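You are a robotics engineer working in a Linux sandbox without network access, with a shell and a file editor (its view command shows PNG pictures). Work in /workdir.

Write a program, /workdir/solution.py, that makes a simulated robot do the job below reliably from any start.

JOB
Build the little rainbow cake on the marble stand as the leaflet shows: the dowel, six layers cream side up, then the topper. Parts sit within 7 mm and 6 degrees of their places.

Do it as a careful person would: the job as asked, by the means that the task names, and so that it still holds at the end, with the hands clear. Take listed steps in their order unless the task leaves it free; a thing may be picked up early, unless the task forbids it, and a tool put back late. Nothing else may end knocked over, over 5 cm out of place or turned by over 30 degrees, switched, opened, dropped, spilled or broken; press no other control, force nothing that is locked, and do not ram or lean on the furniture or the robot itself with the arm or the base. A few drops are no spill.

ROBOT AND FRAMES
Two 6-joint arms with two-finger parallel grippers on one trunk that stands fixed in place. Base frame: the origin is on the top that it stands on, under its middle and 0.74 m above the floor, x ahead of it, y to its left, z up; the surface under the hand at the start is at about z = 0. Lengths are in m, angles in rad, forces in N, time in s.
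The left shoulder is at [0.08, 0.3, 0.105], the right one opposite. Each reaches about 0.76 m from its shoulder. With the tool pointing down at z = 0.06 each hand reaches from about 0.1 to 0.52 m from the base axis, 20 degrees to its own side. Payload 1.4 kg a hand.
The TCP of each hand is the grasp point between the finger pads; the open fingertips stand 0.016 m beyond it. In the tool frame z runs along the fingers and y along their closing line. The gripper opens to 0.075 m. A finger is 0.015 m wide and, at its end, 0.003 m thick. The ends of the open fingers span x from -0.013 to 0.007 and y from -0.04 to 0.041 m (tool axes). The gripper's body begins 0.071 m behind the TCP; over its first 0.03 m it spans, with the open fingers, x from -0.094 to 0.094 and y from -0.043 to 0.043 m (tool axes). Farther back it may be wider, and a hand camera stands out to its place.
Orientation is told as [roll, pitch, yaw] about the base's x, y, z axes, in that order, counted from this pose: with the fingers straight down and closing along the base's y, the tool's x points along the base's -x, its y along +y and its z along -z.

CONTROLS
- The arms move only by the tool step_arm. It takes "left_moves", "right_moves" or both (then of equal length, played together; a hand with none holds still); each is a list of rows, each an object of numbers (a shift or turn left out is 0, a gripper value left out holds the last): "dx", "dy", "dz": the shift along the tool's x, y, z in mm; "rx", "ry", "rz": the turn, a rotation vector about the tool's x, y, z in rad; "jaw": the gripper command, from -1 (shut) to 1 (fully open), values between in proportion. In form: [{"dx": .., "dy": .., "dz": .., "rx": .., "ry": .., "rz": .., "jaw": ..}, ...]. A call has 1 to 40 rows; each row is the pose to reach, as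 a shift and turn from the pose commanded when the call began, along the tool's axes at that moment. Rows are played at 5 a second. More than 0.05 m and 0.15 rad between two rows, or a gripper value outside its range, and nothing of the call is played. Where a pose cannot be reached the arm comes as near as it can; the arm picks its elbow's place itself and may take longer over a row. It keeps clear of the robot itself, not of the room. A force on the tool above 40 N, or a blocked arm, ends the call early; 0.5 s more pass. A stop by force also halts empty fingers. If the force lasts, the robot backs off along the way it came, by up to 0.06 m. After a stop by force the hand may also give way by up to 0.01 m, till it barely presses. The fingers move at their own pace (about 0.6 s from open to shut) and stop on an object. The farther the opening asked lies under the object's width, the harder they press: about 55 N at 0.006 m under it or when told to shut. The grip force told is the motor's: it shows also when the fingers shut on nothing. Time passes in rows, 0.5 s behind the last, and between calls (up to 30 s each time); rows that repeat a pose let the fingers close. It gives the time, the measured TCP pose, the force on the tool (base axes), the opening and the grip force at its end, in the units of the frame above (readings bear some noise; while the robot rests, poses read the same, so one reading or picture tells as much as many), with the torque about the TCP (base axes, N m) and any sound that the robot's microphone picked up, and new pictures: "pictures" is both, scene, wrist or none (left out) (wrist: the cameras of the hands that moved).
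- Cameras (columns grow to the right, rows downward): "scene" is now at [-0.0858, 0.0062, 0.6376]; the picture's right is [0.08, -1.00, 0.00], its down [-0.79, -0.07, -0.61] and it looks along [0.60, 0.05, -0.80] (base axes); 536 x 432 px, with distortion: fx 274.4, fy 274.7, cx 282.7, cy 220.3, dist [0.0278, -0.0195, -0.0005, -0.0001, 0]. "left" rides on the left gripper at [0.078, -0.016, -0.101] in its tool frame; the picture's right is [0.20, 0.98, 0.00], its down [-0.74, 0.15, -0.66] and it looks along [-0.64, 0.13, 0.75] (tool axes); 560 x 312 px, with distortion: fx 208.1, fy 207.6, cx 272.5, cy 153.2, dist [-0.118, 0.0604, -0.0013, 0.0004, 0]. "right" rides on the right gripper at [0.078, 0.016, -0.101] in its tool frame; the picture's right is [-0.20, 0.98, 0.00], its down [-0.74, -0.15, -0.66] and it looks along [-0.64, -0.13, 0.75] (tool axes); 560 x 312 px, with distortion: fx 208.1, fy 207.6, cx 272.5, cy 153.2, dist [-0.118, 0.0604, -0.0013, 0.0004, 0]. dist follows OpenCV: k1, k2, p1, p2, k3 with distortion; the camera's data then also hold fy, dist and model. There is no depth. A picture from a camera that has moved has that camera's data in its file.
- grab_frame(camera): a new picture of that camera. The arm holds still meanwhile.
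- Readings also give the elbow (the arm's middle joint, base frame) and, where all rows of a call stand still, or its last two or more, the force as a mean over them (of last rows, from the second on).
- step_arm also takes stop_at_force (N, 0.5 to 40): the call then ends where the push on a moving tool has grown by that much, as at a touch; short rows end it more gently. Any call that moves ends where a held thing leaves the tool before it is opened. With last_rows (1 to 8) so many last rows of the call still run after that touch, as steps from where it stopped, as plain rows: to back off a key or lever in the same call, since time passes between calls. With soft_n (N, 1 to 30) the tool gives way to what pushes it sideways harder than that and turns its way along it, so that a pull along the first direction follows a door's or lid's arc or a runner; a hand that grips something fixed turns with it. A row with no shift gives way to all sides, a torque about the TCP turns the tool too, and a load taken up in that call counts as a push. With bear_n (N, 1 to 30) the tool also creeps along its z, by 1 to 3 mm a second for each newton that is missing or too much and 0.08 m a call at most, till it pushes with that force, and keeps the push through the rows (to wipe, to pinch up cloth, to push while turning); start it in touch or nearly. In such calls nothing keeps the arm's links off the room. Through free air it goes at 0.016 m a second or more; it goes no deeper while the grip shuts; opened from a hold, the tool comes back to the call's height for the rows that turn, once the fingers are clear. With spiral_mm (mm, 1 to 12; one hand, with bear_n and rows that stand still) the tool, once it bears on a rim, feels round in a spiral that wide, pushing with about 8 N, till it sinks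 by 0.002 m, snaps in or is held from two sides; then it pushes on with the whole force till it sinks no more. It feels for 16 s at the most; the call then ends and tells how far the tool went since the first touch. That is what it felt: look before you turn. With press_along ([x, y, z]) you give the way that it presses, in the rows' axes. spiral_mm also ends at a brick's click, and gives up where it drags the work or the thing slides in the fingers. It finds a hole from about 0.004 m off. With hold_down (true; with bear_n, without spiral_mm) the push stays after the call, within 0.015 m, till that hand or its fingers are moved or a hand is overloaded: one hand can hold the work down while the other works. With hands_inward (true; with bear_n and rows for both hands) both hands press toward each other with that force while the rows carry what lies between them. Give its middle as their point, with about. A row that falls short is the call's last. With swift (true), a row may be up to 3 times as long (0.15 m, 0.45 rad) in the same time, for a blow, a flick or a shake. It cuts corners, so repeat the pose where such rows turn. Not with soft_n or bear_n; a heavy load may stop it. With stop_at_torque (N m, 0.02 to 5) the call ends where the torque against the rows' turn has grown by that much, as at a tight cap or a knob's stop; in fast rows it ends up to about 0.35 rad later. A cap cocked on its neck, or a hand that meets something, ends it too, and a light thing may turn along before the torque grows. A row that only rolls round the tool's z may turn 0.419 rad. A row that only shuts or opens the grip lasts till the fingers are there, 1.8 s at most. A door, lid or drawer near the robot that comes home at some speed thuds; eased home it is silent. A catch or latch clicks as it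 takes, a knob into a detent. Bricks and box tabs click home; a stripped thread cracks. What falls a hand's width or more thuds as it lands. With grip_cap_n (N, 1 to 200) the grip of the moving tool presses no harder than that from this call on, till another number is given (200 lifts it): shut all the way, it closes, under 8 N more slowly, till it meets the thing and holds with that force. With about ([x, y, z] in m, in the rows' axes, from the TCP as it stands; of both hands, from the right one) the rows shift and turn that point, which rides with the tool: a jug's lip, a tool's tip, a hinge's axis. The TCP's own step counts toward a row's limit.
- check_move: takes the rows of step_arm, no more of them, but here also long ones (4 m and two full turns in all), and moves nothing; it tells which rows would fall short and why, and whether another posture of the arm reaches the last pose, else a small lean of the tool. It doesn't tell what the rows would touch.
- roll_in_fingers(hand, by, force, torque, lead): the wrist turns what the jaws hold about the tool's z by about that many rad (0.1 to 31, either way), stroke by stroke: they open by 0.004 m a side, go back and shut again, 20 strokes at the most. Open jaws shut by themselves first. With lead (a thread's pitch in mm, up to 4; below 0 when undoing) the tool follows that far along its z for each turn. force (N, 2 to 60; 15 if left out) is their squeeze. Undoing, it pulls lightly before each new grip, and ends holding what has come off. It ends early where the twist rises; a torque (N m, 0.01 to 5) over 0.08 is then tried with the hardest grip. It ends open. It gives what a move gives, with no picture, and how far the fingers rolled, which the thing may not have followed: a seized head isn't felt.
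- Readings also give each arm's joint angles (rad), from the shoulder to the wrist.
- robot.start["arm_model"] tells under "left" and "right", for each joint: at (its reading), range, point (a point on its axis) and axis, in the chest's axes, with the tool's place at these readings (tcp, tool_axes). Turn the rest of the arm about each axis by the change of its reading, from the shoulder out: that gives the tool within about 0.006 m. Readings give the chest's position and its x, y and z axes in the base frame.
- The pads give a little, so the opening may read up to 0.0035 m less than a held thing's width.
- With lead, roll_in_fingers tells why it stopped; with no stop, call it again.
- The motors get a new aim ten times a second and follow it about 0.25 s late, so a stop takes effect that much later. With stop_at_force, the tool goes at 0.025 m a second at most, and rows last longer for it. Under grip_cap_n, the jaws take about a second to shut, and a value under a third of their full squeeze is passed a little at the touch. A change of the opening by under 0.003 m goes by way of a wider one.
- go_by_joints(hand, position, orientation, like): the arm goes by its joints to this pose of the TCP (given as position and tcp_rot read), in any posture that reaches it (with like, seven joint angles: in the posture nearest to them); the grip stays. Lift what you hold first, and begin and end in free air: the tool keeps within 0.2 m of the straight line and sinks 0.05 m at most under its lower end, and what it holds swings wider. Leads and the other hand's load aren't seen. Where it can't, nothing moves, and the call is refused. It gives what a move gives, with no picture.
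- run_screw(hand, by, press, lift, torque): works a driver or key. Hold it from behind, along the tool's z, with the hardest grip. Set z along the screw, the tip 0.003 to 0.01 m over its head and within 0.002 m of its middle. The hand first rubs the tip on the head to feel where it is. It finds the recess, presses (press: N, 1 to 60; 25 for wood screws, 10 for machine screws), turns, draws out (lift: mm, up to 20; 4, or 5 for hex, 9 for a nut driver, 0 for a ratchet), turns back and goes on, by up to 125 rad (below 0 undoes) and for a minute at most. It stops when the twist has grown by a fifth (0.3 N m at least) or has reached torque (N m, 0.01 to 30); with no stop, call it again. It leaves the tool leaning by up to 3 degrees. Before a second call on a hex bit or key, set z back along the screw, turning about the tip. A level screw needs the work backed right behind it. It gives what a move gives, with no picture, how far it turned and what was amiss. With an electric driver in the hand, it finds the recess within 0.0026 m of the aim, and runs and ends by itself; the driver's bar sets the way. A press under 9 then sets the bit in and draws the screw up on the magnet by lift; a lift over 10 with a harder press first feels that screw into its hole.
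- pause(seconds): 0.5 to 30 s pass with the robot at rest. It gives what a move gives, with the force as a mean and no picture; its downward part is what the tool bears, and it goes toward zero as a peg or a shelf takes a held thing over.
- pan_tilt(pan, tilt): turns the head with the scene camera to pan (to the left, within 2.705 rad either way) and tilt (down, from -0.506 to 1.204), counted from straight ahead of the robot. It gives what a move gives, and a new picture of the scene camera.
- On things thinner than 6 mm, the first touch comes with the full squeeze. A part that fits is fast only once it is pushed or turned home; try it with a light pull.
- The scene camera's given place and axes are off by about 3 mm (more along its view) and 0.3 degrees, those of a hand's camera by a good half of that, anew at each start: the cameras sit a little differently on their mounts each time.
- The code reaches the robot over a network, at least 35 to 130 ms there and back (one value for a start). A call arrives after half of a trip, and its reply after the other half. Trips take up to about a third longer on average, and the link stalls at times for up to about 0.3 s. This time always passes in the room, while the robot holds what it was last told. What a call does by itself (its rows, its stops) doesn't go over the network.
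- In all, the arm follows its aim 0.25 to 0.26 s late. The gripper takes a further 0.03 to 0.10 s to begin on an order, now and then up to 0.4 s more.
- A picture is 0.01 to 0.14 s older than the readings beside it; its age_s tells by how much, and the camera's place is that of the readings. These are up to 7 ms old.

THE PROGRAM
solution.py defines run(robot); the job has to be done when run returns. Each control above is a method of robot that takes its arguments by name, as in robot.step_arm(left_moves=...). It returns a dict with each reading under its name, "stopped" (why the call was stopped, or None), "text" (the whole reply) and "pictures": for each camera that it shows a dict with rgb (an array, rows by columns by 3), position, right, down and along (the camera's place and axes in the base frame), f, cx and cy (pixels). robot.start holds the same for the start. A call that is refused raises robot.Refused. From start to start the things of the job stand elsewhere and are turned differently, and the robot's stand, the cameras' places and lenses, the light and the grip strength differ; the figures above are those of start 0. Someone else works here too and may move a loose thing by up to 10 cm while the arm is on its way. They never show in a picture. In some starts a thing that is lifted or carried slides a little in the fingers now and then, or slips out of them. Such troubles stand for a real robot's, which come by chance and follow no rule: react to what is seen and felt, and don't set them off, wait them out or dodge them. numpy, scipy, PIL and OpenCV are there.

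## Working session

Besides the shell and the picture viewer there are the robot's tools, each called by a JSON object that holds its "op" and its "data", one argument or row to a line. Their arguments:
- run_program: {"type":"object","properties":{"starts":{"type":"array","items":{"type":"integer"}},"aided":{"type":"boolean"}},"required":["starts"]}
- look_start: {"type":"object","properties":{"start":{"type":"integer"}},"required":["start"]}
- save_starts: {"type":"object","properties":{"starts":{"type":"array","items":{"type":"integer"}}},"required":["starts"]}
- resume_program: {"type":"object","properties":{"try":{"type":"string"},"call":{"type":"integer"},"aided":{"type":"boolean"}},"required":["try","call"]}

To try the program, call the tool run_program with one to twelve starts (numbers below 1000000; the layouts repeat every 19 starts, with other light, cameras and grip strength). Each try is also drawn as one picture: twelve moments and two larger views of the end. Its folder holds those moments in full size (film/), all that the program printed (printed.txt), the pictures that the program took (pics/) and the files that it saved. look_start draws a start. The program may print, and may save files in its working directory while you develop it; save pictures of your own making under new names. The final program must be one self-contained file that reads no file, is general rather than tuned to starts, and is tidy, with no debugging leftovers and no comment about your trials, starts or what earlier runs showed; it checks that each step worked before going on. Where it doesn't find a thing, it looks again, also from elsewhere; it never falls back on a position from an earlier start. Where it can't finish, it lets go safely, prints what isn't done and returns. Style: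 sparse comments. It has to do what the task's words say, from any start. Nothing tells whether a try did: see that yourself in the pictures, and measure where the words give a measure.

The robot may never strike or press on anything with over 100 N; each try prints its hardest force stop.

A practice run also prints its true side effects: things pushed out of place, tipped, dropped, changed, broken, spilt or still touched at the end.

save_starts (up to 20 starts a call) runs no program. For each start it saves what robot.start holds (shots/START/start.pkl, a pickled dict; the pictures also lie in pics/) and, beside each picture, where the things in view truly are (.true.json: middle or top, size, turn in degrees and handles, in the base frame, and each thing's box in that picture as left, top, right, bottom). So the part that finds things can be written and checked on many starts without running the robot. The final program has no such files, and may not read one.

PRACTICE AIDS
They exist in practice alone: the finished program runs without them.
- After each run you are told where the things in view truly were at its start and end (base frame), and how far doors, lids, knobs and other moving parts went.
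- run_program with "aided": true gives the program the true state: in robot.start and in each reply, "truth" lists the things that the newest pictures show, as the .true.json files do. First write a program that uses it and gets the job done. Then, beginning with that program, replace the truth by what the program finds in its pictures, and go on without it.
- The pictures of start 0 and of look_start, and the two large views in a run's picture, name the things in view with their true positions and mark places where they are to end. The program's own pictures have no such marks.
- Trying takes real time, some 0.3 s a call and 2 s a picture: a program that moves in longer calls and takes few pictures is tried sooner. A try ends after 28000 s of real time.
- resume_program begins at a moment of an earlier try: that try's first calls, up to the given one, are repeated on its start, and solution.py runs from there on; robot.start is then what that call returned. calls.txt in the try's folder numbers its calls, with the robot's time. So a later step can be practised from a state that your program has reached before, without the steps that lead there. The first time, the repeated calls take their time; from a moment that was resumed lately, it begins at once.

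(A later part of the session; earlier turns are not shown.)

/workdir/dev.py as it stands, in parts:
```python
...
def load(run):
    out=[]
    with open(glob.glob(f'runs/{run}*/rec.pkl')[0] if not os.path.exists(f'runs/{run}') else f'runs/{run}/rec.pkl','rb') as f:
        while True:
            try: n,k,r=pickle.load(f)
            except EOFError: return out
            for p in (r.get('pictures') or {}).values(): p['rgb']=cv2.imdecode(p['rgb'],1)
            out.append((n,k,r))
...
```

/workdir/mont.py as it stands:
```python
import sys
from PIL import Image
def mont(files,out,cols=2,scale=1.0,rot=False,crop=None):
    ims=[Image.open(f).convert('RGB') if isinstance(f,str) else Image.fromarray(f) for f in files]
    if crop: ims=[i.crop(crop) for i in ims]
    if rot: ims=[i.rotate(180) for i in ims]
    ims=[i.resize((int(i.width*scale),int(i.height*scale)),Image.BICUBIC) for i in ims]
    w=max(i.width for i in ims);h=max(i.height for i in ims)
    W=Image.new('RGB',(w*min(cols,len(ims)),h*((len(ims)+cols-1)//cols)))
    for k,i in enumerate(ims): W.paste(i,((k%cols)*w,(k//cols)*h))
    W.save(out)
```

{"op": "run_program", "data": {
  "starts": [171,172,173,174,175,176,177,178],
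  "aided": true
}}

```text
start 171: the program ran to its end; ended at 933 s after 382 calls; force stops 0; side effects: none; picture: runs/039_start171/film.png
truly, at the start (base frame, m): marble cake stand middle [0.294, 0.041, 0.025], turned -100.0 degrees; cake dowel middle [0.446, -0.109, 0.074], turned -91.0 degrees; purple sponge layer middle [0.266, 0.219, 0.017], turned 156.0 degrees; blue sponge layer middle [0.135, -0.118, 0.008], turned -152.0 degrees; green sponge layer middle [0.439, 0.355, 0.017], turned 75.0 degrees; yellow sponge layer middle [0.304, -0.122, 0.016], turned -165.0 degrees; orange sponge layer middle [0.251, 0.313, 0.017], turned 102.0 degrees; red sponge layer middle [0.401, 0.182, 0.016], turned -159.0 degrees; rainbow topper middle [0.521, 0.034, 0.023], turned 151.0 degrees; pink sponge layer middle [0.344, -0.207, 0.016], turned -91.0 degrees; dowel rest middle [0.445, -0.139, 0.023], turned -91.0 degrees; brown sponge layer middle [0.249, -0.206, 0.016], turned -91.0 degrees; rainbow cake leaflet middle [0.616, 0.31, 0.133], turned -90.0 degrees; grey backdrop board middle [0.338, 0.063, 0.004], turned -91.0 degrees; tea towel middle [0.285, 0.547, 0.021], its own corners [[0.403, 0.566, 0.001], [0.276, 0.62, 0.001], [0.217, 0.479, 0.001], [0.244, 0.436, 0.001]], 22% lying open
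truly, at the end (base frame, m): marble cake stand middle [0.294, 0.041, 0.025], turned -100.0 degrees; purple sponge layer middle [0.294, 0.04, 0.05], turned 164.0 degrees; blue sponge layer middle [0.294, 0.039, 0.066], turned -151.0 degrees; green sponge layer middle [0.295, 0.039, 0.082], turned 17.0 degrees; yellow sponge layer middle [0.295, 0.04, 0.098], turned -148.0 degrees; orange sponge layer middle [0.296, 0.04, 0.114], turned 136.0 degrees; red sponge layer middle [0.296, 0.039, 0.13], turned 179.0 degrees; rainbow topper middle [0.295, 0.039, 0.148], turned -126.0 degrees; tea towel middle [0.284, 0.546, 0.021], its own corners [[0.403, 0.566, 0.001], [0.276, 0.62, 0.001], [0.217, 0.479, 0.001], [0.244, 0.436, 0.0]], 22% lying open; brown sponge layer middle [0.249, -0.206, 0.016], turned -91.0 degrees; pink sponge layer middle [0.344, -0.207, 0.016], turned -91.0 degrees; rainbow cake leaflet middle [0.616, 0.31, 0.133], turned -90.0 degrees; dowel rest middle [0.446, -0.138, 0.023], turned -91.0 degrees; grey backdrop board middle [0.338, 0.063, 0.004], turned -91.0 degrees
dowel: test drop
dowel: it will not go in
dowel: the hands' cameras disagree on where it is
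dowel: the right hand does not see its place
dowel: it cannot be put in place with this grasp
blue: test drop
orange: test drop
red: test drop
topper: it does not stay in one place
The cake is built.

start 172: the program ran to its end; ended at 790 s after 325 calls; force stops 0; side effects: none; picture: runs/039_start172/film.png
truly, at the start (base frame, m): marble cake stand middle [0.341, 0.07, 0.025], turned -90.0 degrees; cake dowel middle [0.451, -0.1, 0.074], turned -90.0 degrees; purple sponge layer middle [0.344, 0.318, 0.017], turned 178.0 degrees; blue sponge layer middle [0.176, -0.039, 0.015], turned -76.0 degrees; green sponge layer middle [0.23, 0.321, 0.017], turned -92.0 degrees; yellow sponge layer middle [0.278, -0.059, 0.016], turned -26.0 degrees; orange sponge layer middle [0.433, 0.261, 0.017], turned 97.0 degrees; red sponge layer middle [0.246, 0.213, 0.017], turned -152.0 degrees; rainbow topper middle [0.48, 0.018, 0.039], turned -139.0 degrees; pink sponge layer middle [0.351, -0.2, 0.016], turned -90.0 degrees; dowel rest middle [0.451, -0.13, 0.023], turned -90.0 degrees; brown sponge layer middle [0.256, -0.2, 0.016], turned -90.0 degrees; rainbow cake leaflet middle [0.616, 0.31, 0.133], turned -90.0 degrees; grey backdrop board middle [0.341, 0.07, 0.004], turned -90.0 degrees; tea towel middle [0.285, 0.547, 0.021], its own corners [[0.403, 0.566, 0.001], [0.276, 0.62, 0.001], [0.217, 0.479, 0.001], [0.245, 0.436, 0.0]], 22% lying open
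truly, at the end (base frame, m): marble cake stand middle [0.341, 0.07, 0.025], turned -90.0 degrees; purple sponge layer middle [0.34, 0.07, 0.05], turned 134.0 degrees; blue sponge layer middle [0.34, 0.07, 0.066], turned -5.0 degrees; green sponge layer middle [0.34, 0.07, 0.082], turned 174.0 degrees; yellow sponge layer middle [0.341, 0.07, 0.098], turned 156.0 degrees; orange sponge layer middle [0.341, 0.069, 0.114], turned 65.0 degrees; red sponge layer middle [0.34, 0.069, 0.13], turned -137.0 degrees; rainbow topper middle [0.341, 0.069, 0.148], turned 147.0 degrees; tea towel middle [0.282, 0.545, 0.02], its own corners [[0.403, 0.566, 0.001], [0.275, 0.621, 0.001], [0.214, 0.478, 0.001], [0.245, 0.436, 0.0]], 23% lying open; brown sponge layer middle [0.256, -0.2, 0.016], turned -90.0 degrees; pink sponge layer middle [0.351, -0.2, 0.016], turned -90.0 degrees; rainbow cake leaflet middle [0.616, 0.31, 0.133], turned -90.0 degrees; dowel rest middle [0.452, -0.132, 0.023], turned -91.0 degrees; grey backdrop board middle [0.341, 0.07, 0.004], turned -90.0 degrees
purple: test drop
yellow: test drop
yellow: the fingers do not get round it
red: test drop
topper: test drop
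The cake is built.

start 173: the program ran to its end; ended at 528 s after 260 calls; force stops 0; side effects: none; picture: runs/039_start173/film.png
truly, at the start (base frame, m): marble cake stand middle [0.341, 0.02, 0.025], turned -90.0 degrees; cake dowel middle [0.451, -0.15, 0.074], turned -90.0 degrees; purple sponge layer middle [0.256, 0.298, 0.017], turned 61.0 degrees; blue sponge layer middle [0.516, -0.016, 0.013], turned 122.0 degrees; green sponge layer middle [0.192, 0.098, 0.016], turned 162.0 degrees; yellow sponge layer middle [0.587, -0.161, 0.008], turned 108.0 degrees; orange sponge layer middle [0.195, 0.006, 0.016], turned 170.0 degrees; red sponge layer middle [0.342, 0.183, 0.017], turned -134.0 degrees; rainbow topper middle [0.391, -0.15, 0.039], turned -131.0 degrees; pink sponge layer middle [0.351, -0.25, 0.016], turned -90.0 degrees; dowel rest middle [0.451, -0.18, 0.023], turned -90.0 degrees; brown sponge layer middle [0.256, -0.25, 0.016], turned -90.0 degrees; rainbow cake leaflet middle [0.616, 0.26, 0.133], turned -90.0 degrees; tea towel middle [0.284, 0.496, 0.021], its own corners [[0.403, 0.516, 0.001], [0.276, 0.57, 0.001], [0.216, 0.429, 0.001], [0.245, 0.386, 0.0]], 22% lying open; grey backdrop board middle [0.341, 0.02, 0.004], turned -90.0 degrees
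truly, at the end (base frame, m): marble cake stand middle [0.341, 0.02, 0.025], turned -90.0 degrees; purple sponge layer middle [0.341, 0.021, 0.05], turned -26.0 degrees; blue sponge layer middle [0.342, 0.02, 0.066], turned 161.0 degrees; green sponge layer middle [0.342, 0.021, 0.082], turned 143.0 degrees; yellow sponge layer middle [0.343, 0.021, 0.098], turned 99.0 degrees; orange sponge layer middle [0.344, 0.022, 0.114], turned -177.0 degrees; red sponge layer middle [0.344, 0.022, 0.13], turned -144.0 degrees; rainbow topper middle [0.344, 0.023, 0.148], turned -118.0 degrees; tea towel middle [0.283, 0.496, 0.02], its own corners [[0.403, 0.516, 0.001], [0.276, 0.571, 0.001], [0.215, 0.428, 0.001], [0.245, 0.386, 0.0]], 22% lying open; brown sponge layer middle [0.256, -0.25, 0.016], turned -90.0 degrees; pink sponge layer middle [0.351, -0.25, 0.016], turned -90.0 degrees; dowel rest middle [0.451, -0.18, 0.023], turned -90.0 degrees; rainbow cake leaflet middle [0.616, 0.26, 0.133], turned -90.0 degrees; grey backdrop board middle [0.341, 0.02, 0.004], turned -90.0 degrees
blue: test drop
orange: test drop
red: test drop
topper: test drop
The cake is built.

start 174: the program ran to its end; ended at 964 s after 334 calls; force stops 0; side effects: none; picture: runs/039_start174/film.png
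truly, at the start (base frame, m): marble cake stand middle [0.196, -0.01, 0.025], turned -20.0 degrees; cake dowel middle [0.401, -0.2, 0.074], turned -90.0 degrees; purple sponge layer middle [0.389, 0.221, 0.017], turned -112.0 degrees; blue sponge layer middle [0.403, -0.067, 0.016], turned 15.0 degrees; green sponge layer middle [0.418, 0.07, 0.016], turned -112.0 degrees; yellow sponge layer middle [0.573, -0.099, 0.008], turned -93.0 degrees; orange sponge layer middle [0.218, 0.138, 0.017], turned 16.0 degrees; red sponge layer middle [0.206, 0.268, 0.017], turned 89.0 degrees; rainbow topper middle [0.309, -0.182, 0.039], turned -56.0 degrees; dowel rest middle [0.401, -0.23, 0.023], turned -90.0 degrees; pink sponge layer middle [0.301, -0.3, 0.016], turned -90.0 degrees; rainbow cake leaflet middle [0.576, 0.188, 0.133], turned -89.0 degrees; brown sponge layer middle [0.206, -0.3, 0.016], turned -90.0 degrees; tea towel middle [0.235, 0.447, 0.021], its own corners [[0.353, 0.466, 0.001], [0.226, 0.52, 0.001], [0.168, 0.38, 0.001], [0.195, 0.336, 0.0]], 22% lying open; grey backdrop board middle [0.291, -0.03, 0.004], turned -90.0 degrees
truly, at the end (base frame, m): marble cake stand middle [0.196, -0.01, 0.025], turned -20.0 degrees; purple sponge layer middle [0.197, -0.01, 0.05], turned 39.0 degrees; blue sponge layer middle [0.197, -0.01, 0.066], turned 11.0 degrees; green sponge layer middle [0.198, -0.01, 0.082], turned -87.0 degrees; yellow sponge layer middle [0.199, -0.01, 0.098], turned -75.0 degrees; orange sponge layer middle [0.2, -0.011, 0.114], turned 20.0 degrees; red sponge layer middle [0.2, -0.01, 0.13], turned 78.0 degrees; rainbow topper middle [0.2, -0.01, 0.148], turned -61.0 degrees; tea towel middle [0.233, 0.446, 0.021], its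 own corners [[0.353, 0.466, 0.001], [0.226, 0.52, 0.001], [0.167, 0.379, 0.001], [0.195, 0.336, 0.0]], 22% lying open; pink sponge layer middle [0.301, -0.3, 0.016], turned -90.0 degrees; brown sponge layer middle [0.206, -0.3, 0.016], turned -90.0 degrees; dowel rest middle [0.401, -0.23, 0.023], turned -90.0 degrees; rainbow cake leaflet middle [0.576, 0.188, 0.133], turned -89.0 degrees; grey backdrop board middle [0.291, -0.03, 0.004], turned -90.0 degrees
purple: test drop
green: test drop
green: it is not where it was
green: it is not where it was
green: the left hand does not see its place
green: the left hand does not see its place
red: test drop
The cake is built.

start 175: the program ran to its end; ended at 814 s after 339 calls; force stops 0; side effects: none; picture: runs/039_start175/film.png
truly, at the start (base frame, m): marble cake stand middle [0.361, -0.033, 0.025], turned -105.0 degrees; cake dowel middle [0.451, -0.2, 0.074], turned -90.0 degrees; purple sponge layer middle [0.432, 0.207, 0.017], turned -88.0 degrees; blue sponge layer middle [0.196, -0.053, 0.016], turned 61.0 degrees; green sponge layer middle [0.245, 0.106, 0.017], turned -14.0 degrees; yellow sponge layer middle [0.191, -0.222, 0.016], turned -99.0 degrees; orange sponge layer middle [0.245, 0.232, 0.017], turned 65.0 degrees; red sponge layer middle [0.448, 0.129, 0.017], turned 17.0 degrees; rainbow topper middle [0.529, -0.177, 0.023], turned 176.0 degrees; pink sponge layer middle [0.351, -0.3, 0.016], turned -90.0 degrees; dowel rest middle [0.451, -0.23, 0.023], turned -90.0 degrees; brown sponge layer middle [0.256, -0.3, 0.016], turned -90.0 degrees; tea towel middle [0.285, 0.447, 0.021], its own corners [[0.403, 0.466, 0.001], [0.276, 0.52, 0.001], [0.217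, 0.379, 0.001], [0.245, 0.336, 0.0]], 22% lying open; rainbow cake leaflet middle [0.623, 0.192, 0.133], turned -89.0 degrees; grey backdrop board middle [0.341, -0.03, 0.004], turned -90.0 degrees
truly, at the end (base frame, m): marble cake stand middle [0.361, -0.033, 0.025], turned -105.0 degrees; purple sponge layer middle [0.361, -0.033, 0.05], turned -115.0 degrees; blue sponge layer middle [0.361, -0.032, 0.066], turned 77.0 degrees; green sponge layer middle [0.361, -0.032, 0.082], turned -76.0 degrees; yellow sponge layer middle [0.36, -0.032, 0.098], turned -55.0 degrees; orange sponge layer middle [0.36, -0.032, 0.114], turned -31.0 degrees; red sponge layer middle [0.359, -0.032, 0.13], turned 42.0 degrees; rainbow topper middle [0.36, -0.032, 0.148], turned -62.0 degrees; tea towel middle [0.282, 0.446, 0.02], its own corners [[0.403, 0.466, 0.001], [0.276, 0.52, 0.001], [0.216, 0.379, 0.001], [0.245, 0.336, 0.0]], 23% lying open; brown sponge layer middle [0.256, -0.3, 0.016], turned -90.0 degrees; pink sponge layer middle [0.351, -0.3, 0.016], turned -90.0 degrees; dowel rest middle [0.451, -0.23, 0.023], turned -90.0 degrees; rainbow cake leaflet middle [0.623, 0.192, 0.133], turned -89.0 degrees; grey backdrop board middle [0.341, -0.03, 0.004], turned -90.0 degrees
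dowel: test drop
dowel: the left hand does not see its place
blue: test drop
green: test drop
red: test drop
topper: test drop
The cake is built.

start 176: the program ran to its end; ended at 604 s after 292 calls; force stops 0; side effects: none; picture: runs/039_start176/film.png
truly, at the start (base frame, m): marble cake stand middle [0.325, -0.034, 0.025], turned -91.0 degrees; cake dowel middle [0.432, -0.206, 0.074], turned -91.0 degrees; purple sponge layer middle [0.246, 0.241, 0.017], turned 17.0 degrees; blue sponge layer middle [0.196, 0.047, 0.016], turned -120.0 degrees; green sponge layer middle [0.403, 0.212, 0.017], turned 90.0 degrees; yellow sponge layer middle [0.143, -0.087, 0.013], turned 159.0 degrees; orange sponge layer middle [0.475, -0.129, 0.016], turned -14.0 degrees; red sponge layer middle [0.337, 0.109, 0.017], turned 108.0 degrees; rainbow topper middle [0.44, -0.326, 0.039], turned -81.0 degrees; dowel rest middle [0.431, -0.236, 0.023], turned -91.0 degrees; pink sponge layer middle [0.33, -0.304, 0.016], turned -91.0 degrees; brown sponge layer middle [0.235, -0.302, 0.016], turned -91.0 degrees; tea towel middle [0.285, 0.447, 0.021], its own corners [[0.403, 0.466, 0.001], [0.276, 0.52, 0.001], [0.218, 0.379, 0.001], [0.245, 0.336, 0.0]], 22% lying open; rainbow cake leaflet middle [0.608, 0.162, 0.133], turned -91.0 degrees; grey backdrop board middle [0.325, -0.034, 0.004], turned -91.0 degrees
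truly, at the end (base frame, m): marble cake stand middle [0.325, -0.034, 0.025], turned -91.0 degrees; purple sponge layer middle [0.325, -0.034, 0.05], turned -79.0 degrees; blue sponge layer middle [0.325, -0.035, 0.066], turned 162.0 degrees; green sponge layer middle [0.325, -0.035, 0.082], turned 45.0 degrees; yellow sponge layer middle [0.324, -0.035, 0.098], turned 157.0 degrees; orange sponge layer middle [0.325, -0.036, 0.114], turned -9.0 degrees; red sponge layer middle [0.325, -0.036, 0.13], turned 91.0 degrees; rainbow topper middle [0.325, -0.036, 0.148], turned 133.0 degrees; tea towel middle [0.283, 0.446, 0.02], its own corners [[0.403, 0.466, 0.001], [0.276, 0.521, 0.001], [0.216, 0.379, 0.001], [0.245, 0.336, 0.0]], 22% lying open; pink sponge layer middle [0.33, -0.304, 0.016], turned -91.0 degrees; brown sponge layer middle [0.235, -0.302, 0.016], turned -91.0 degrees; dowel rest middle [0.432, -0.236, 0.023], turned -91.0 degrees; rainbow cake leaflet middle [0.608, 0.162, 0.133], turned -91.0 degrees; grey backdrop board middle [0.325, -0.034, 0.004], turned -91.0 degrees
blue: test drop
yellow: test drop
red: test drop
topper: the right hand does not see its place
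topper: the left hand does not see it in the fingers
The cake is built.

start 177: the program ran to its end; ended at 415 s after 166 calls; force stops 0; side effects: none; picture: runs/039_start177/film.png
truly, at the start (base frame, m): marble cake stand middle [0.263, 0.092, 0.025], turned -32.0 degrees; cake dowel middle [0.451, -0.1, 0.074], turned -90.0 degrees; purple sponge layer middle [0.463, 0.303, 0.017], turned -75.0 degrees; blue sponge layer middle [0.378, -0.115, 0.016], turned -16.0 degrees; green sponge layer middle [0.342, 0.246, 0.017], turned 106.0 degrees; yellow sponge layer middle [0.195, -0.084, 0.016], turned -122.0 degrees; orange sponge layer middle [0.51, 0.026, 0.014], turned 170.0 degrees; red sponge layer middle [0.246, 0.341, 0.017], turned 106.0 degrees; rainbow topper middle [0.523, -0.092, 0.023], turned -91.0 degrees; pink sponge layer middle [0.351, -0.2, 0.016], turned -90.0 degrees; dowel rest middle [0.451, -0.13, 0.023], turned -90.0 degrees; brown sponge layer middle [0.256, -0.2, 0.016], turned -90.0 degrees; rainbow cake leaflet middle [0.616, 0.31, 0.133], turned -90.0 degrees; grey backdrop board middle [0.341, 0.07, 0.004], turned -90.0 degrees; tea towel middle [0.285, 0.547, 0.021], its own corners [[0.403, 0.566, 0.001], [0.276, 0.62, 0.001], [0.217, 0.479, 0.001], [0.245, 0.436, 0.0]], 22% lying open
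truly, at the end (base frame, m): marble cake stand middle [0.318, 0.058, 0.025], turned -30.0 degrees; cake dowel middle [0.317, 0.058, 0.078], turned -58.0 degrees; purple sponge layer middle [0.463, 0.303, 0.017], turned -75.0 degrees; blue sponge layer middle [0.378, -0.115, 0.016], turned -16.0 degrees; green sponge layer middle [0.342, 0.246, 0.017], turned 106.0 degrees; yellow sponge layer middle [0.195, -0.084, 0.016], turned -122.0 degrees; orange sponge layer middle [0.511, 0.026, 0.014], turned 170.0 degrees; red sponge layer middle [0.246, 0.341, 0.017], turned 106.0 degrees; rainbow topper middle [0.523, -0.092, 0.023], turned -91.0 degrees; tea towel middle [0.285, 0.547, 0.021], its own corners [[0.403, 0.566, 0.001], [0.276, 0.62, 0.001], [0.217, 0.479, 0.001], [0.245, 0.436, 0.0]], 22% lying open; brown sponge layer middle [0.256, -0.2, 0.016], turned -90.0 degrees; pink sponge layer middle [0.351, -0.2, 0.016], turned -90.0 degrees; rainbow cake leaflet middle [0.616, 0.31, 0.133], turned -90.0 degrees; dowel rest middle [0.452, -0.13, 0.023], turned -91.0 degrees; grey backdrop board middle [0.341, 0.07, 0.004], turned -90.0 degrees
dowel: test drop
dowel: its ends are not to be seen
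dowel: its ends are not to be seen
dowel: its ends are not to be seen
dowel: its ends are not to be seen
dowel: it is not where it was
dowel: its ends are not to be seen
dowel: its ends are not to be seen
dowel: its ends are not to be seen
dowel: its ends are not to be seen
dowel: its ends are not to be seen
dowel: its ends are not to be seen
Not put in place: dowel, purple, blue, green, yellow, orange, red, topper

start 178: the program ran to its end; ended at 733 s after 306 calls; force stops 0; side effects: none; picture: runs/039_start178/film.png
truly, at the start (base frame, m): marble cake stand middle [0.336, 0.055, 0.025], turned -89.0 degrees; cake dowel middle [0.448, -0.114, 0.074], turned -89.0 degrees; purple sponge layer middle [0.232, 0.302, 0.016], turned -38.0 degrees; blue sponge layer middle [0.37, 0.203, 0.016], turned 86.0 degrees; green sponge layer middle [0.458, 0.381, 0.016], turned -64.0 degrees; yellow sponge layer middle [0.208, -0.097, 0.016], turned 104.0 degrees; orange sponge layer middle [0.202, 0.13, 0.016], turned 102.0 degrees; red sponge layer middle [0.504, 0.027, 0.014], turned -103.0 degrees; rainbow topper middle [0.39, -0.093, 0.039], turned 131.0 degrees; pink sponge layer middle [0.349, -0.215, 0.016], turned -89.0 degrees; dowel rest middle [0.448, -0.144, 0.023], turned -89.0 degrees; brown sponge layer middle [0.254, -0.216, 0.016], turned -89.0 degrees; rainbow cake leaflet middle [0.615, 0.345, 0.133], turned -90.0 degrees; grey backdrop board middle [0.336, 0.055, 0.004], turned -89.0 degrees; tea towel middle [0.285, 0.547, 0.022], its own corners [[0.403, 0.566, 0.001], [0.276, 0.62, 0.001], [0.218, 0.479, 0.001], [0.244, 0.437, 0.001]], 22% lying open
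truly, at the end (base frame, m): marble cake stand middle [0.336, 0.055, 0.025], turned -89.0 degrees; cake dowel middle [0.336, 0.055, 0.078], turned -61.0 degrees; purple sponge layer middle [0.336, 0.055, 0.05], turned -134.0 degrees; blue sponge layer middle [0.336, 0.056, 0.066], turned 58.0 degrees; green sponge layer middle [0.458, 0.381, 0.016], turned -64.0 degrees; yellow sponge layer middle [0.208, -0.097, 0.016], turned 104.0 degrees; orange sponge layer middle [0.202, 0.13, 0.016], turned 102.0 degrees; red sponge layer middle [0.504, 0.027, 0.014], turned -103.0 degrees; rainbow topper middle [0.39, -0.093, 0.039], turned 131.0 degrees; tea towel middle [0.285, 0.547, 0.022], its own corners [[0.403, 0.566, 0.001], [0.276, 0.62, 0.001], [0.218, 0.479, 0.001], [0.244, 0.437, 0.001]], 22% lying open; brown sponge layer middle [0.254, -0.216, 0.016], turned -89.0 degrees; pink sponge layer middle [0.349, -0.215, 0.016], turned -89.0 degrees; rainbow cake leaflet middle [0.615, 0.345, 0.133], turned -90.0 degrees; dowel rest middle [0.449, -0.144, 0.023], turned -90.0 degrees; grey backdrop board middle [0.336, 0.055, 0.004], turned -89.0 degrees
dowel: test drop
blue: test drop
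blue: it is nowhere to be seen
blue: it is nowhere to be seen
blue: it is nowhere to be seen
blue: it is nowhere to be seen
blue: it is nowhere to be seen
blue: it is nowhere to be seen
blue: it is nowhere to be seen
blue: it is nowhere to be seen
blue: it is nowhere to be seen
blue: it is nowhere to be seen
blue: it is nowhere to be seen
Not put in place: blue, green, yellow, orange, red, topper
```

```bash
cd /workdir && grep -v "new place\|CHECKPOINT" runs/039_start177/log.txt | head -42 | cut -c1-200; cat > t109.py <<'E'
from dev import *
R=load('039_start177'); last={}
for n,(name,k,r) in enumerate(R):
    for t in r.get('truth') or []:
        if t['name'] in('marble cake stand','cake dowel') and t['centre']!=last.get(t['name']):
            last[t['name']]=t['centre']; print(n,r.get('t'),t['name'],t['centre'],t['tilt'])
E
python3 t109.py; grep -A12 "DROP 2" runs/039_start178/log.txt | cut -c1-200
```

```text
[3 2s] DROPS {0: (2, 0.6111805489477414), 6: (2, 0.9051768548276053), 1: (1, 0.5531539882575313), 3: (2, 0.7809614694955281), 7: (2, 0.7208094935349472)}
[6 6s] stock ([342.5, 80.0, 4.0], np.float32(0.46)) [591.2, 312.5, 134.5] ([262.5, 95.0, 42.0], np.float32(0.9))
[6 6s] search dowel ([457.1, -101.5, 14.5], [0.0, 0.0, 1000.0]) ('TRUE', [451, -100, 74], 0, -90.0)
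[6 6s] topper guess ([488.7, -88.3, 12.5], 126)
[6 6s] search topper ([496.3, -89.5, 5.0], [694.7, 0.0, 719.3]) ('TRUE', [523, -92, 23], 44, -91.0)
[15 21s] choose dowel right 0.01 lean 0.58 width [38.0, 10.0] q [ 0.443   0.3384  1.6751  0.6229  1.5113 -0.1165]
[17 32s] spot [0.9, 1.1, -6.0] ([456.2, -97.7, 14.5], [3.0, -7.4, 1000.0], np.float32(0.95)) was [457.1, -101.5, 14.5] ('TRUE', [451, -100, 74], 0, -90.0)
[17 32s] choose dowel right -0.69 lean 0.58 width [38.0, 10.0] q [ 0.4501  0.3132  1.6704  0.6214  1.5153 -0.1103]
[19 40s] at grasp [458.4, -97.8, 14.5] [2.3, -5.5, 1000.0] 1.18 off [-0.8, -0.2, 1.5] lag [-0.8, -2.1, -2.5, -1.6, -1.3, -0.7] ('TRUE', [451, -100, 74], 0, -90.0)
[20 41s] opening 8.5 ('TRUE', [451, -100, 74], 0, -90.0)
[21 44s] seat cost 0.0 layover inf
[21 44s] viewpoint left 538 [-0.4, 0.24, 0.36, 0.5, 0.05] room 39.4 cos -0.55
[23 48s] DROP 0 [322.1, 58.6, 95.7]
[26 52s] TROUBLE dowel test drop ('TRUE', [317, 57, 78], 0, -62.0) 
[31 62s] stock ([342.5, 80.0, 4.0], np.float32(0.46)) [593.8, 312.5, 134.5] ([317.5, 57.5, 42.0], np.float32(0.87))
[31 62s] search dowel None ('TRUE', [317, 57, 78], 0, -62.0)
[32 66s] stock ([345.0, 82.5, 4.0], np.float32(0.46)) [596.3, 305.0, 134.5] ([320.0, 60.0, 42.0], np.float32(0.89))
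[32 66s] search dowel ([307.3, 54.1, 47.0], [961.3, 275.6, 0.0]) ('TRUE', [317, 57, 78], 0, -62.0)
[32 66s] viewpoint right 814 [-0.4, 0.19, 0.6, 0.5, 0.3] room 44.4 cos -0.2
[34 73s] viewpoint left 862 [-0.8, 0.19, 0.6, 0.5, 0.05] room 35.1 cos 0.99
[36 77s] TROUBLE dowel its ends are not to be seen ('TRUE', [311, 72, 86], 14, -59.0) 
[41 89s] stock ([342.5, 80.0, 4.0], np.float32(0.46)) [593.8, 312.5, 134.5] ([320.0, 60.0, 42.0], np.float32(0.87))
[41 89s] search dowel None ('TRUE', [318, 58, 78], 0, -58.0)
[42 92s] stock ([345.0, 65.0, 4.0], np.float32(0.45)) [596.3, 305.0, 134.5] ([320.0, 60.0, 42.0], np.float32(0.88))
[42 92s] search dowel None ('TRUE', [318, 58, 78], 0, -58.0)
[43 96s] stock ([342.5, 62.5, 4.0], np.float32(0.46)) [591.2, 312.5, 134.5] ([317.5, 60.0, 42.0], np.float32(0.87))
[43 96s] search dowel None ('TRUE', [318, 58, 78], 0, -58.0)
[45 102s] search dowel ([482.6, -314.5, 13.0], [-438.4, 898.8, 0.0]) ('TRUE', [318, 58, 78], 0, -58.0)
[45 102s] viewpoint left 58 [0.0, 0.24, 0.48, 0.5, 0.3] room 40.0 cos 0.16
[47 108s] viewpoint right 845 [-0.6, 0.19, 0.6, -0.25, 0.18] room 35.7 cos 0.58
[49 110s] TROUBLE dowel its ends are not to be seen ('TRUE', [318, 58, 78], 0, -58.0) 
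[54 121s] stock ([342.5, 80.0, 4.0], np.float32(0.47)) [593.8, 312.5, 134.5] ([317.5, 60.0, 42.0], np.float32(0.86))
[54 121s] search dowel None ('TRUE', [318, 58, 78], 0, -58.0)
[55 125s] stock ([345.0, 82.5, 4.0], np.float32(0.45)) [596.3, 305.0, 134.5] ([320.0, 60.0, 42.0], np.float32(0.86))
[55 125s] search dowel None ('TRUE', [318, 58, 78], 0, -58.0)
[56 129s] stock ([342.5, 62.5, 4.0], np.float32(0.46)) [591.2, 312.5, 134.5] ([317.5, 60.0, 42.0], np.float32(0.87))
[56 129s] search dowel None ('TRUE', [318, 58, 78], 0, -58.0)
[58 135s] search dowel ([489.9, -329.1, 13.0], [-438.4, 898.8, 0.0]) ('TRUE', [318, 58, 78], 0, -58.0)
[58 135s] viewpoint left 27 [0.0, 0.24, 0.48, 0.5, 0.3] room 40.0 cos 0.16
[60 140s] viewpoint right 840 [-0.6, 0.19, 0.6, -0.25, 0.18] room 35.7 cos 0.55
[62 143s] TROUBLE dowel its ends are not to be seen ('TRUE', [318, 58, 78], 0, -58.0) 
[67 154s] stock ([342.5, 80.0, 4.0], np.float32(0.47)) [593.8, 312.5, 134.5] ([317.5, 60.0, 42.0], np.float32(0.85))
0 0.0 marble cake stand [0.263, 0.092, 0.025] 0
0 0.0 cake dowel [0.451, -0.1, 0.074] 0
21 43.7 cake dowel [0.451, -0.099, 0.111] 1
22 45.9 marble cake stand [0.317, 0.057, 0.025] 0
22 45.9 cake dowel [0.45, -0.1, 0.111] 1
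23 48.0 cake dowel [0.315, 0.059, 0.153] 0
24 49.2 cake dowel [0.317, 0.057, 0.078] 0
33 73.4 marble cake stand [0.315, 0.061, 0.034] 10
33 73.4 cake dowel [0.31, 0.071, 0.086] 13
34 None cake dowel [0.311, 0.072, 0.086] 13
35 77.4 marble cake stand [0.316, 0.061, 0.034] 10
37 81.0 marble cake stand [0.316, 0.062, 0.034] 10
37 81.0 cake dowel [0.311, 0.073, 0.086] 14
39 86.7 marble cake stand [0.318, 0.058, 0.025] 0
39 86.7 cake dowel [0.318, 0.058, 0.078] 0
81 192.4 cake dowel [0.318, 0.057, 0.078] 1
83 202.3 cake dowel [0.317, 0.058, 0.078] 0
[90 198s] DROP 2 [336.3, 60.5, 174.6]
[93 202s] TROUBLE blue test drop ('TRUE', [336, 56, 66], 0, 58.0) 
[93 202s] CHECKPOINT
[98 212s] stock ([330.0, 57.5, 4.0], np.float32(0.63)) [578.8, 345.0, 134.5] ([330.0, 57.5, 42.0], np.float32(0.87))
[98 212s] search blue None ('TRUE', [336, 56, 66], 0, 58.0)
[99 216s] stock ([332.5, 62.5, 4.0], np.float32(0.61)) [581.2, 342.5, 134.5] ([330.0, 60.0, 42.0], np.float32(0.88))
[99 216s] new place of blue [342.7, 64.0, 42.5]
[99 216s] search blue None ('TRUE', [336, 56, 66], 0, 58.0)
[100 220s] stock ([332.5, 57.5, 4.0], np.float32(0.58)) [576.3, 342.5, 134.5] ([330.0, 55.0, 42.0], np.float32(0.89))
[100 220s] search blue None ('TRUE', [336, 56, 66], 0, 58.0)
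[102 226s] search blue None ('TRUE', [336, 56, 66], 0, 58.0)
[104 231s] search blue None ('TRUE', [336, 56, 66], 0, 58.0)
[106 235s] search blue None ('TRUE', [336, 56, 66], 0, 58.0)
```

```bash
cd /workdir && ls && wc -l src/*.py && cat build.sh && cat lg.sh && cat exp_drop.py
```

```text
__pycache__
base63.txt
build.sh
det0.pkl
det1.pkl
dev.py
dowel_seqs.pkl
e1.py
e2.py
e3.py
e4.py
e5.py
e6.py
ed.py
fin.py
final.py
kin0.py
layer_seqs.pkl
lg.sh
mont.py
o0.txt
o1.txt
old_states
pics
pv.py
rp.py
rp21.txt
rp23.txt
runs
scenes.pkl
shots
solution.py
solution_037.py
spot_dowel.pkl
src
src_bak1
src_bak2
src_bak3
src_bak4
src_bak5
src_bak6
src_bak7
src_bak8
src_bak9
src_old1
src_old2
standing.pkl
start0
stash.sh
t1.py
t10.py
t100.py
t101.py
t102.py
t103.py
t104.py
t105.py
t106.py
t107.py
t108.py
t109.py
t11.py
t12.py
t13.py
t14.py
t15.py
t16.py
t17.py
t18.py
t19.py
t2.py
t20.py
t21.py
t22.py
t23.py
t24.py
t25.py
t26.py
t27.py
t28.py
t29.py
t3.py
t30.py
t31.py
t32.py
t33.py
t34.py
t35.py
t36.py
t4.py
t40.py
t41.py
t42.py
t43.py
t44.py
t45.py
t46.py
t47.py
t48.py
t49.py
t5.py
t50.py
t51.py
t52.py
t53.py
t54.py
t55.py
t56.py
t57.py
t58.py
t59.py
t6.py
t60.py
t61.py
t62.py
t63.py
t64.py
t65.py
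t66.py
t67.py
t68.py
t7.py
t70.py
t71.py
t72.py
t73.py
t74.py
t75.py
t76.py
t77.py
t78.py
t79.py
t8.py
t80.py
t81.py
t82.py
t83.py
t84.py
t85.py
t86.py
t87.py
t88.py
t89.py
t9.py
t90.py
t91.py
t92.py
t93.py
t94.py
t95.py
t96.py
t97.py
t98.py
t99.py
top_fit.pkl
top_scene.pkl
tt.py
v
ws.py
   307 src/arm.py
    80 src/cam.py
    31 src/exp_base.py
    30 src/exp_drop.py
    26 src/exp_meet.py
     5 src/exp_one.py
    21 src/exp_self.py
    13 src/exp_top.py
   335 src/find.py
   508 src/job.py
   156 src/kin.py
   167 src/parts.py
   146 src/plan.py
    62 src/rec.py
   254 src/render.py
    91 src/room.py
    29 src/solid.py
    87 src/topper.py
  2348 total
#!/bin/bash
cd /workdir/src; cat kin.py solid.py cam.py render.py find.py $(ls topper.py 2>/dev/null) arm.py room.py parts.py plan.py job.py rec.py $@ > ../solution.py; cd ..; python3 -m py_compile solution.py
#!/bin/bash
sed 's/np\.[a-z]*[0-9]*//g; s/array//g; s/, /,/g' runs/$1*/log.txt | cut -c1-${2:-210}cat: exp_drop.py: No such file or directory
```

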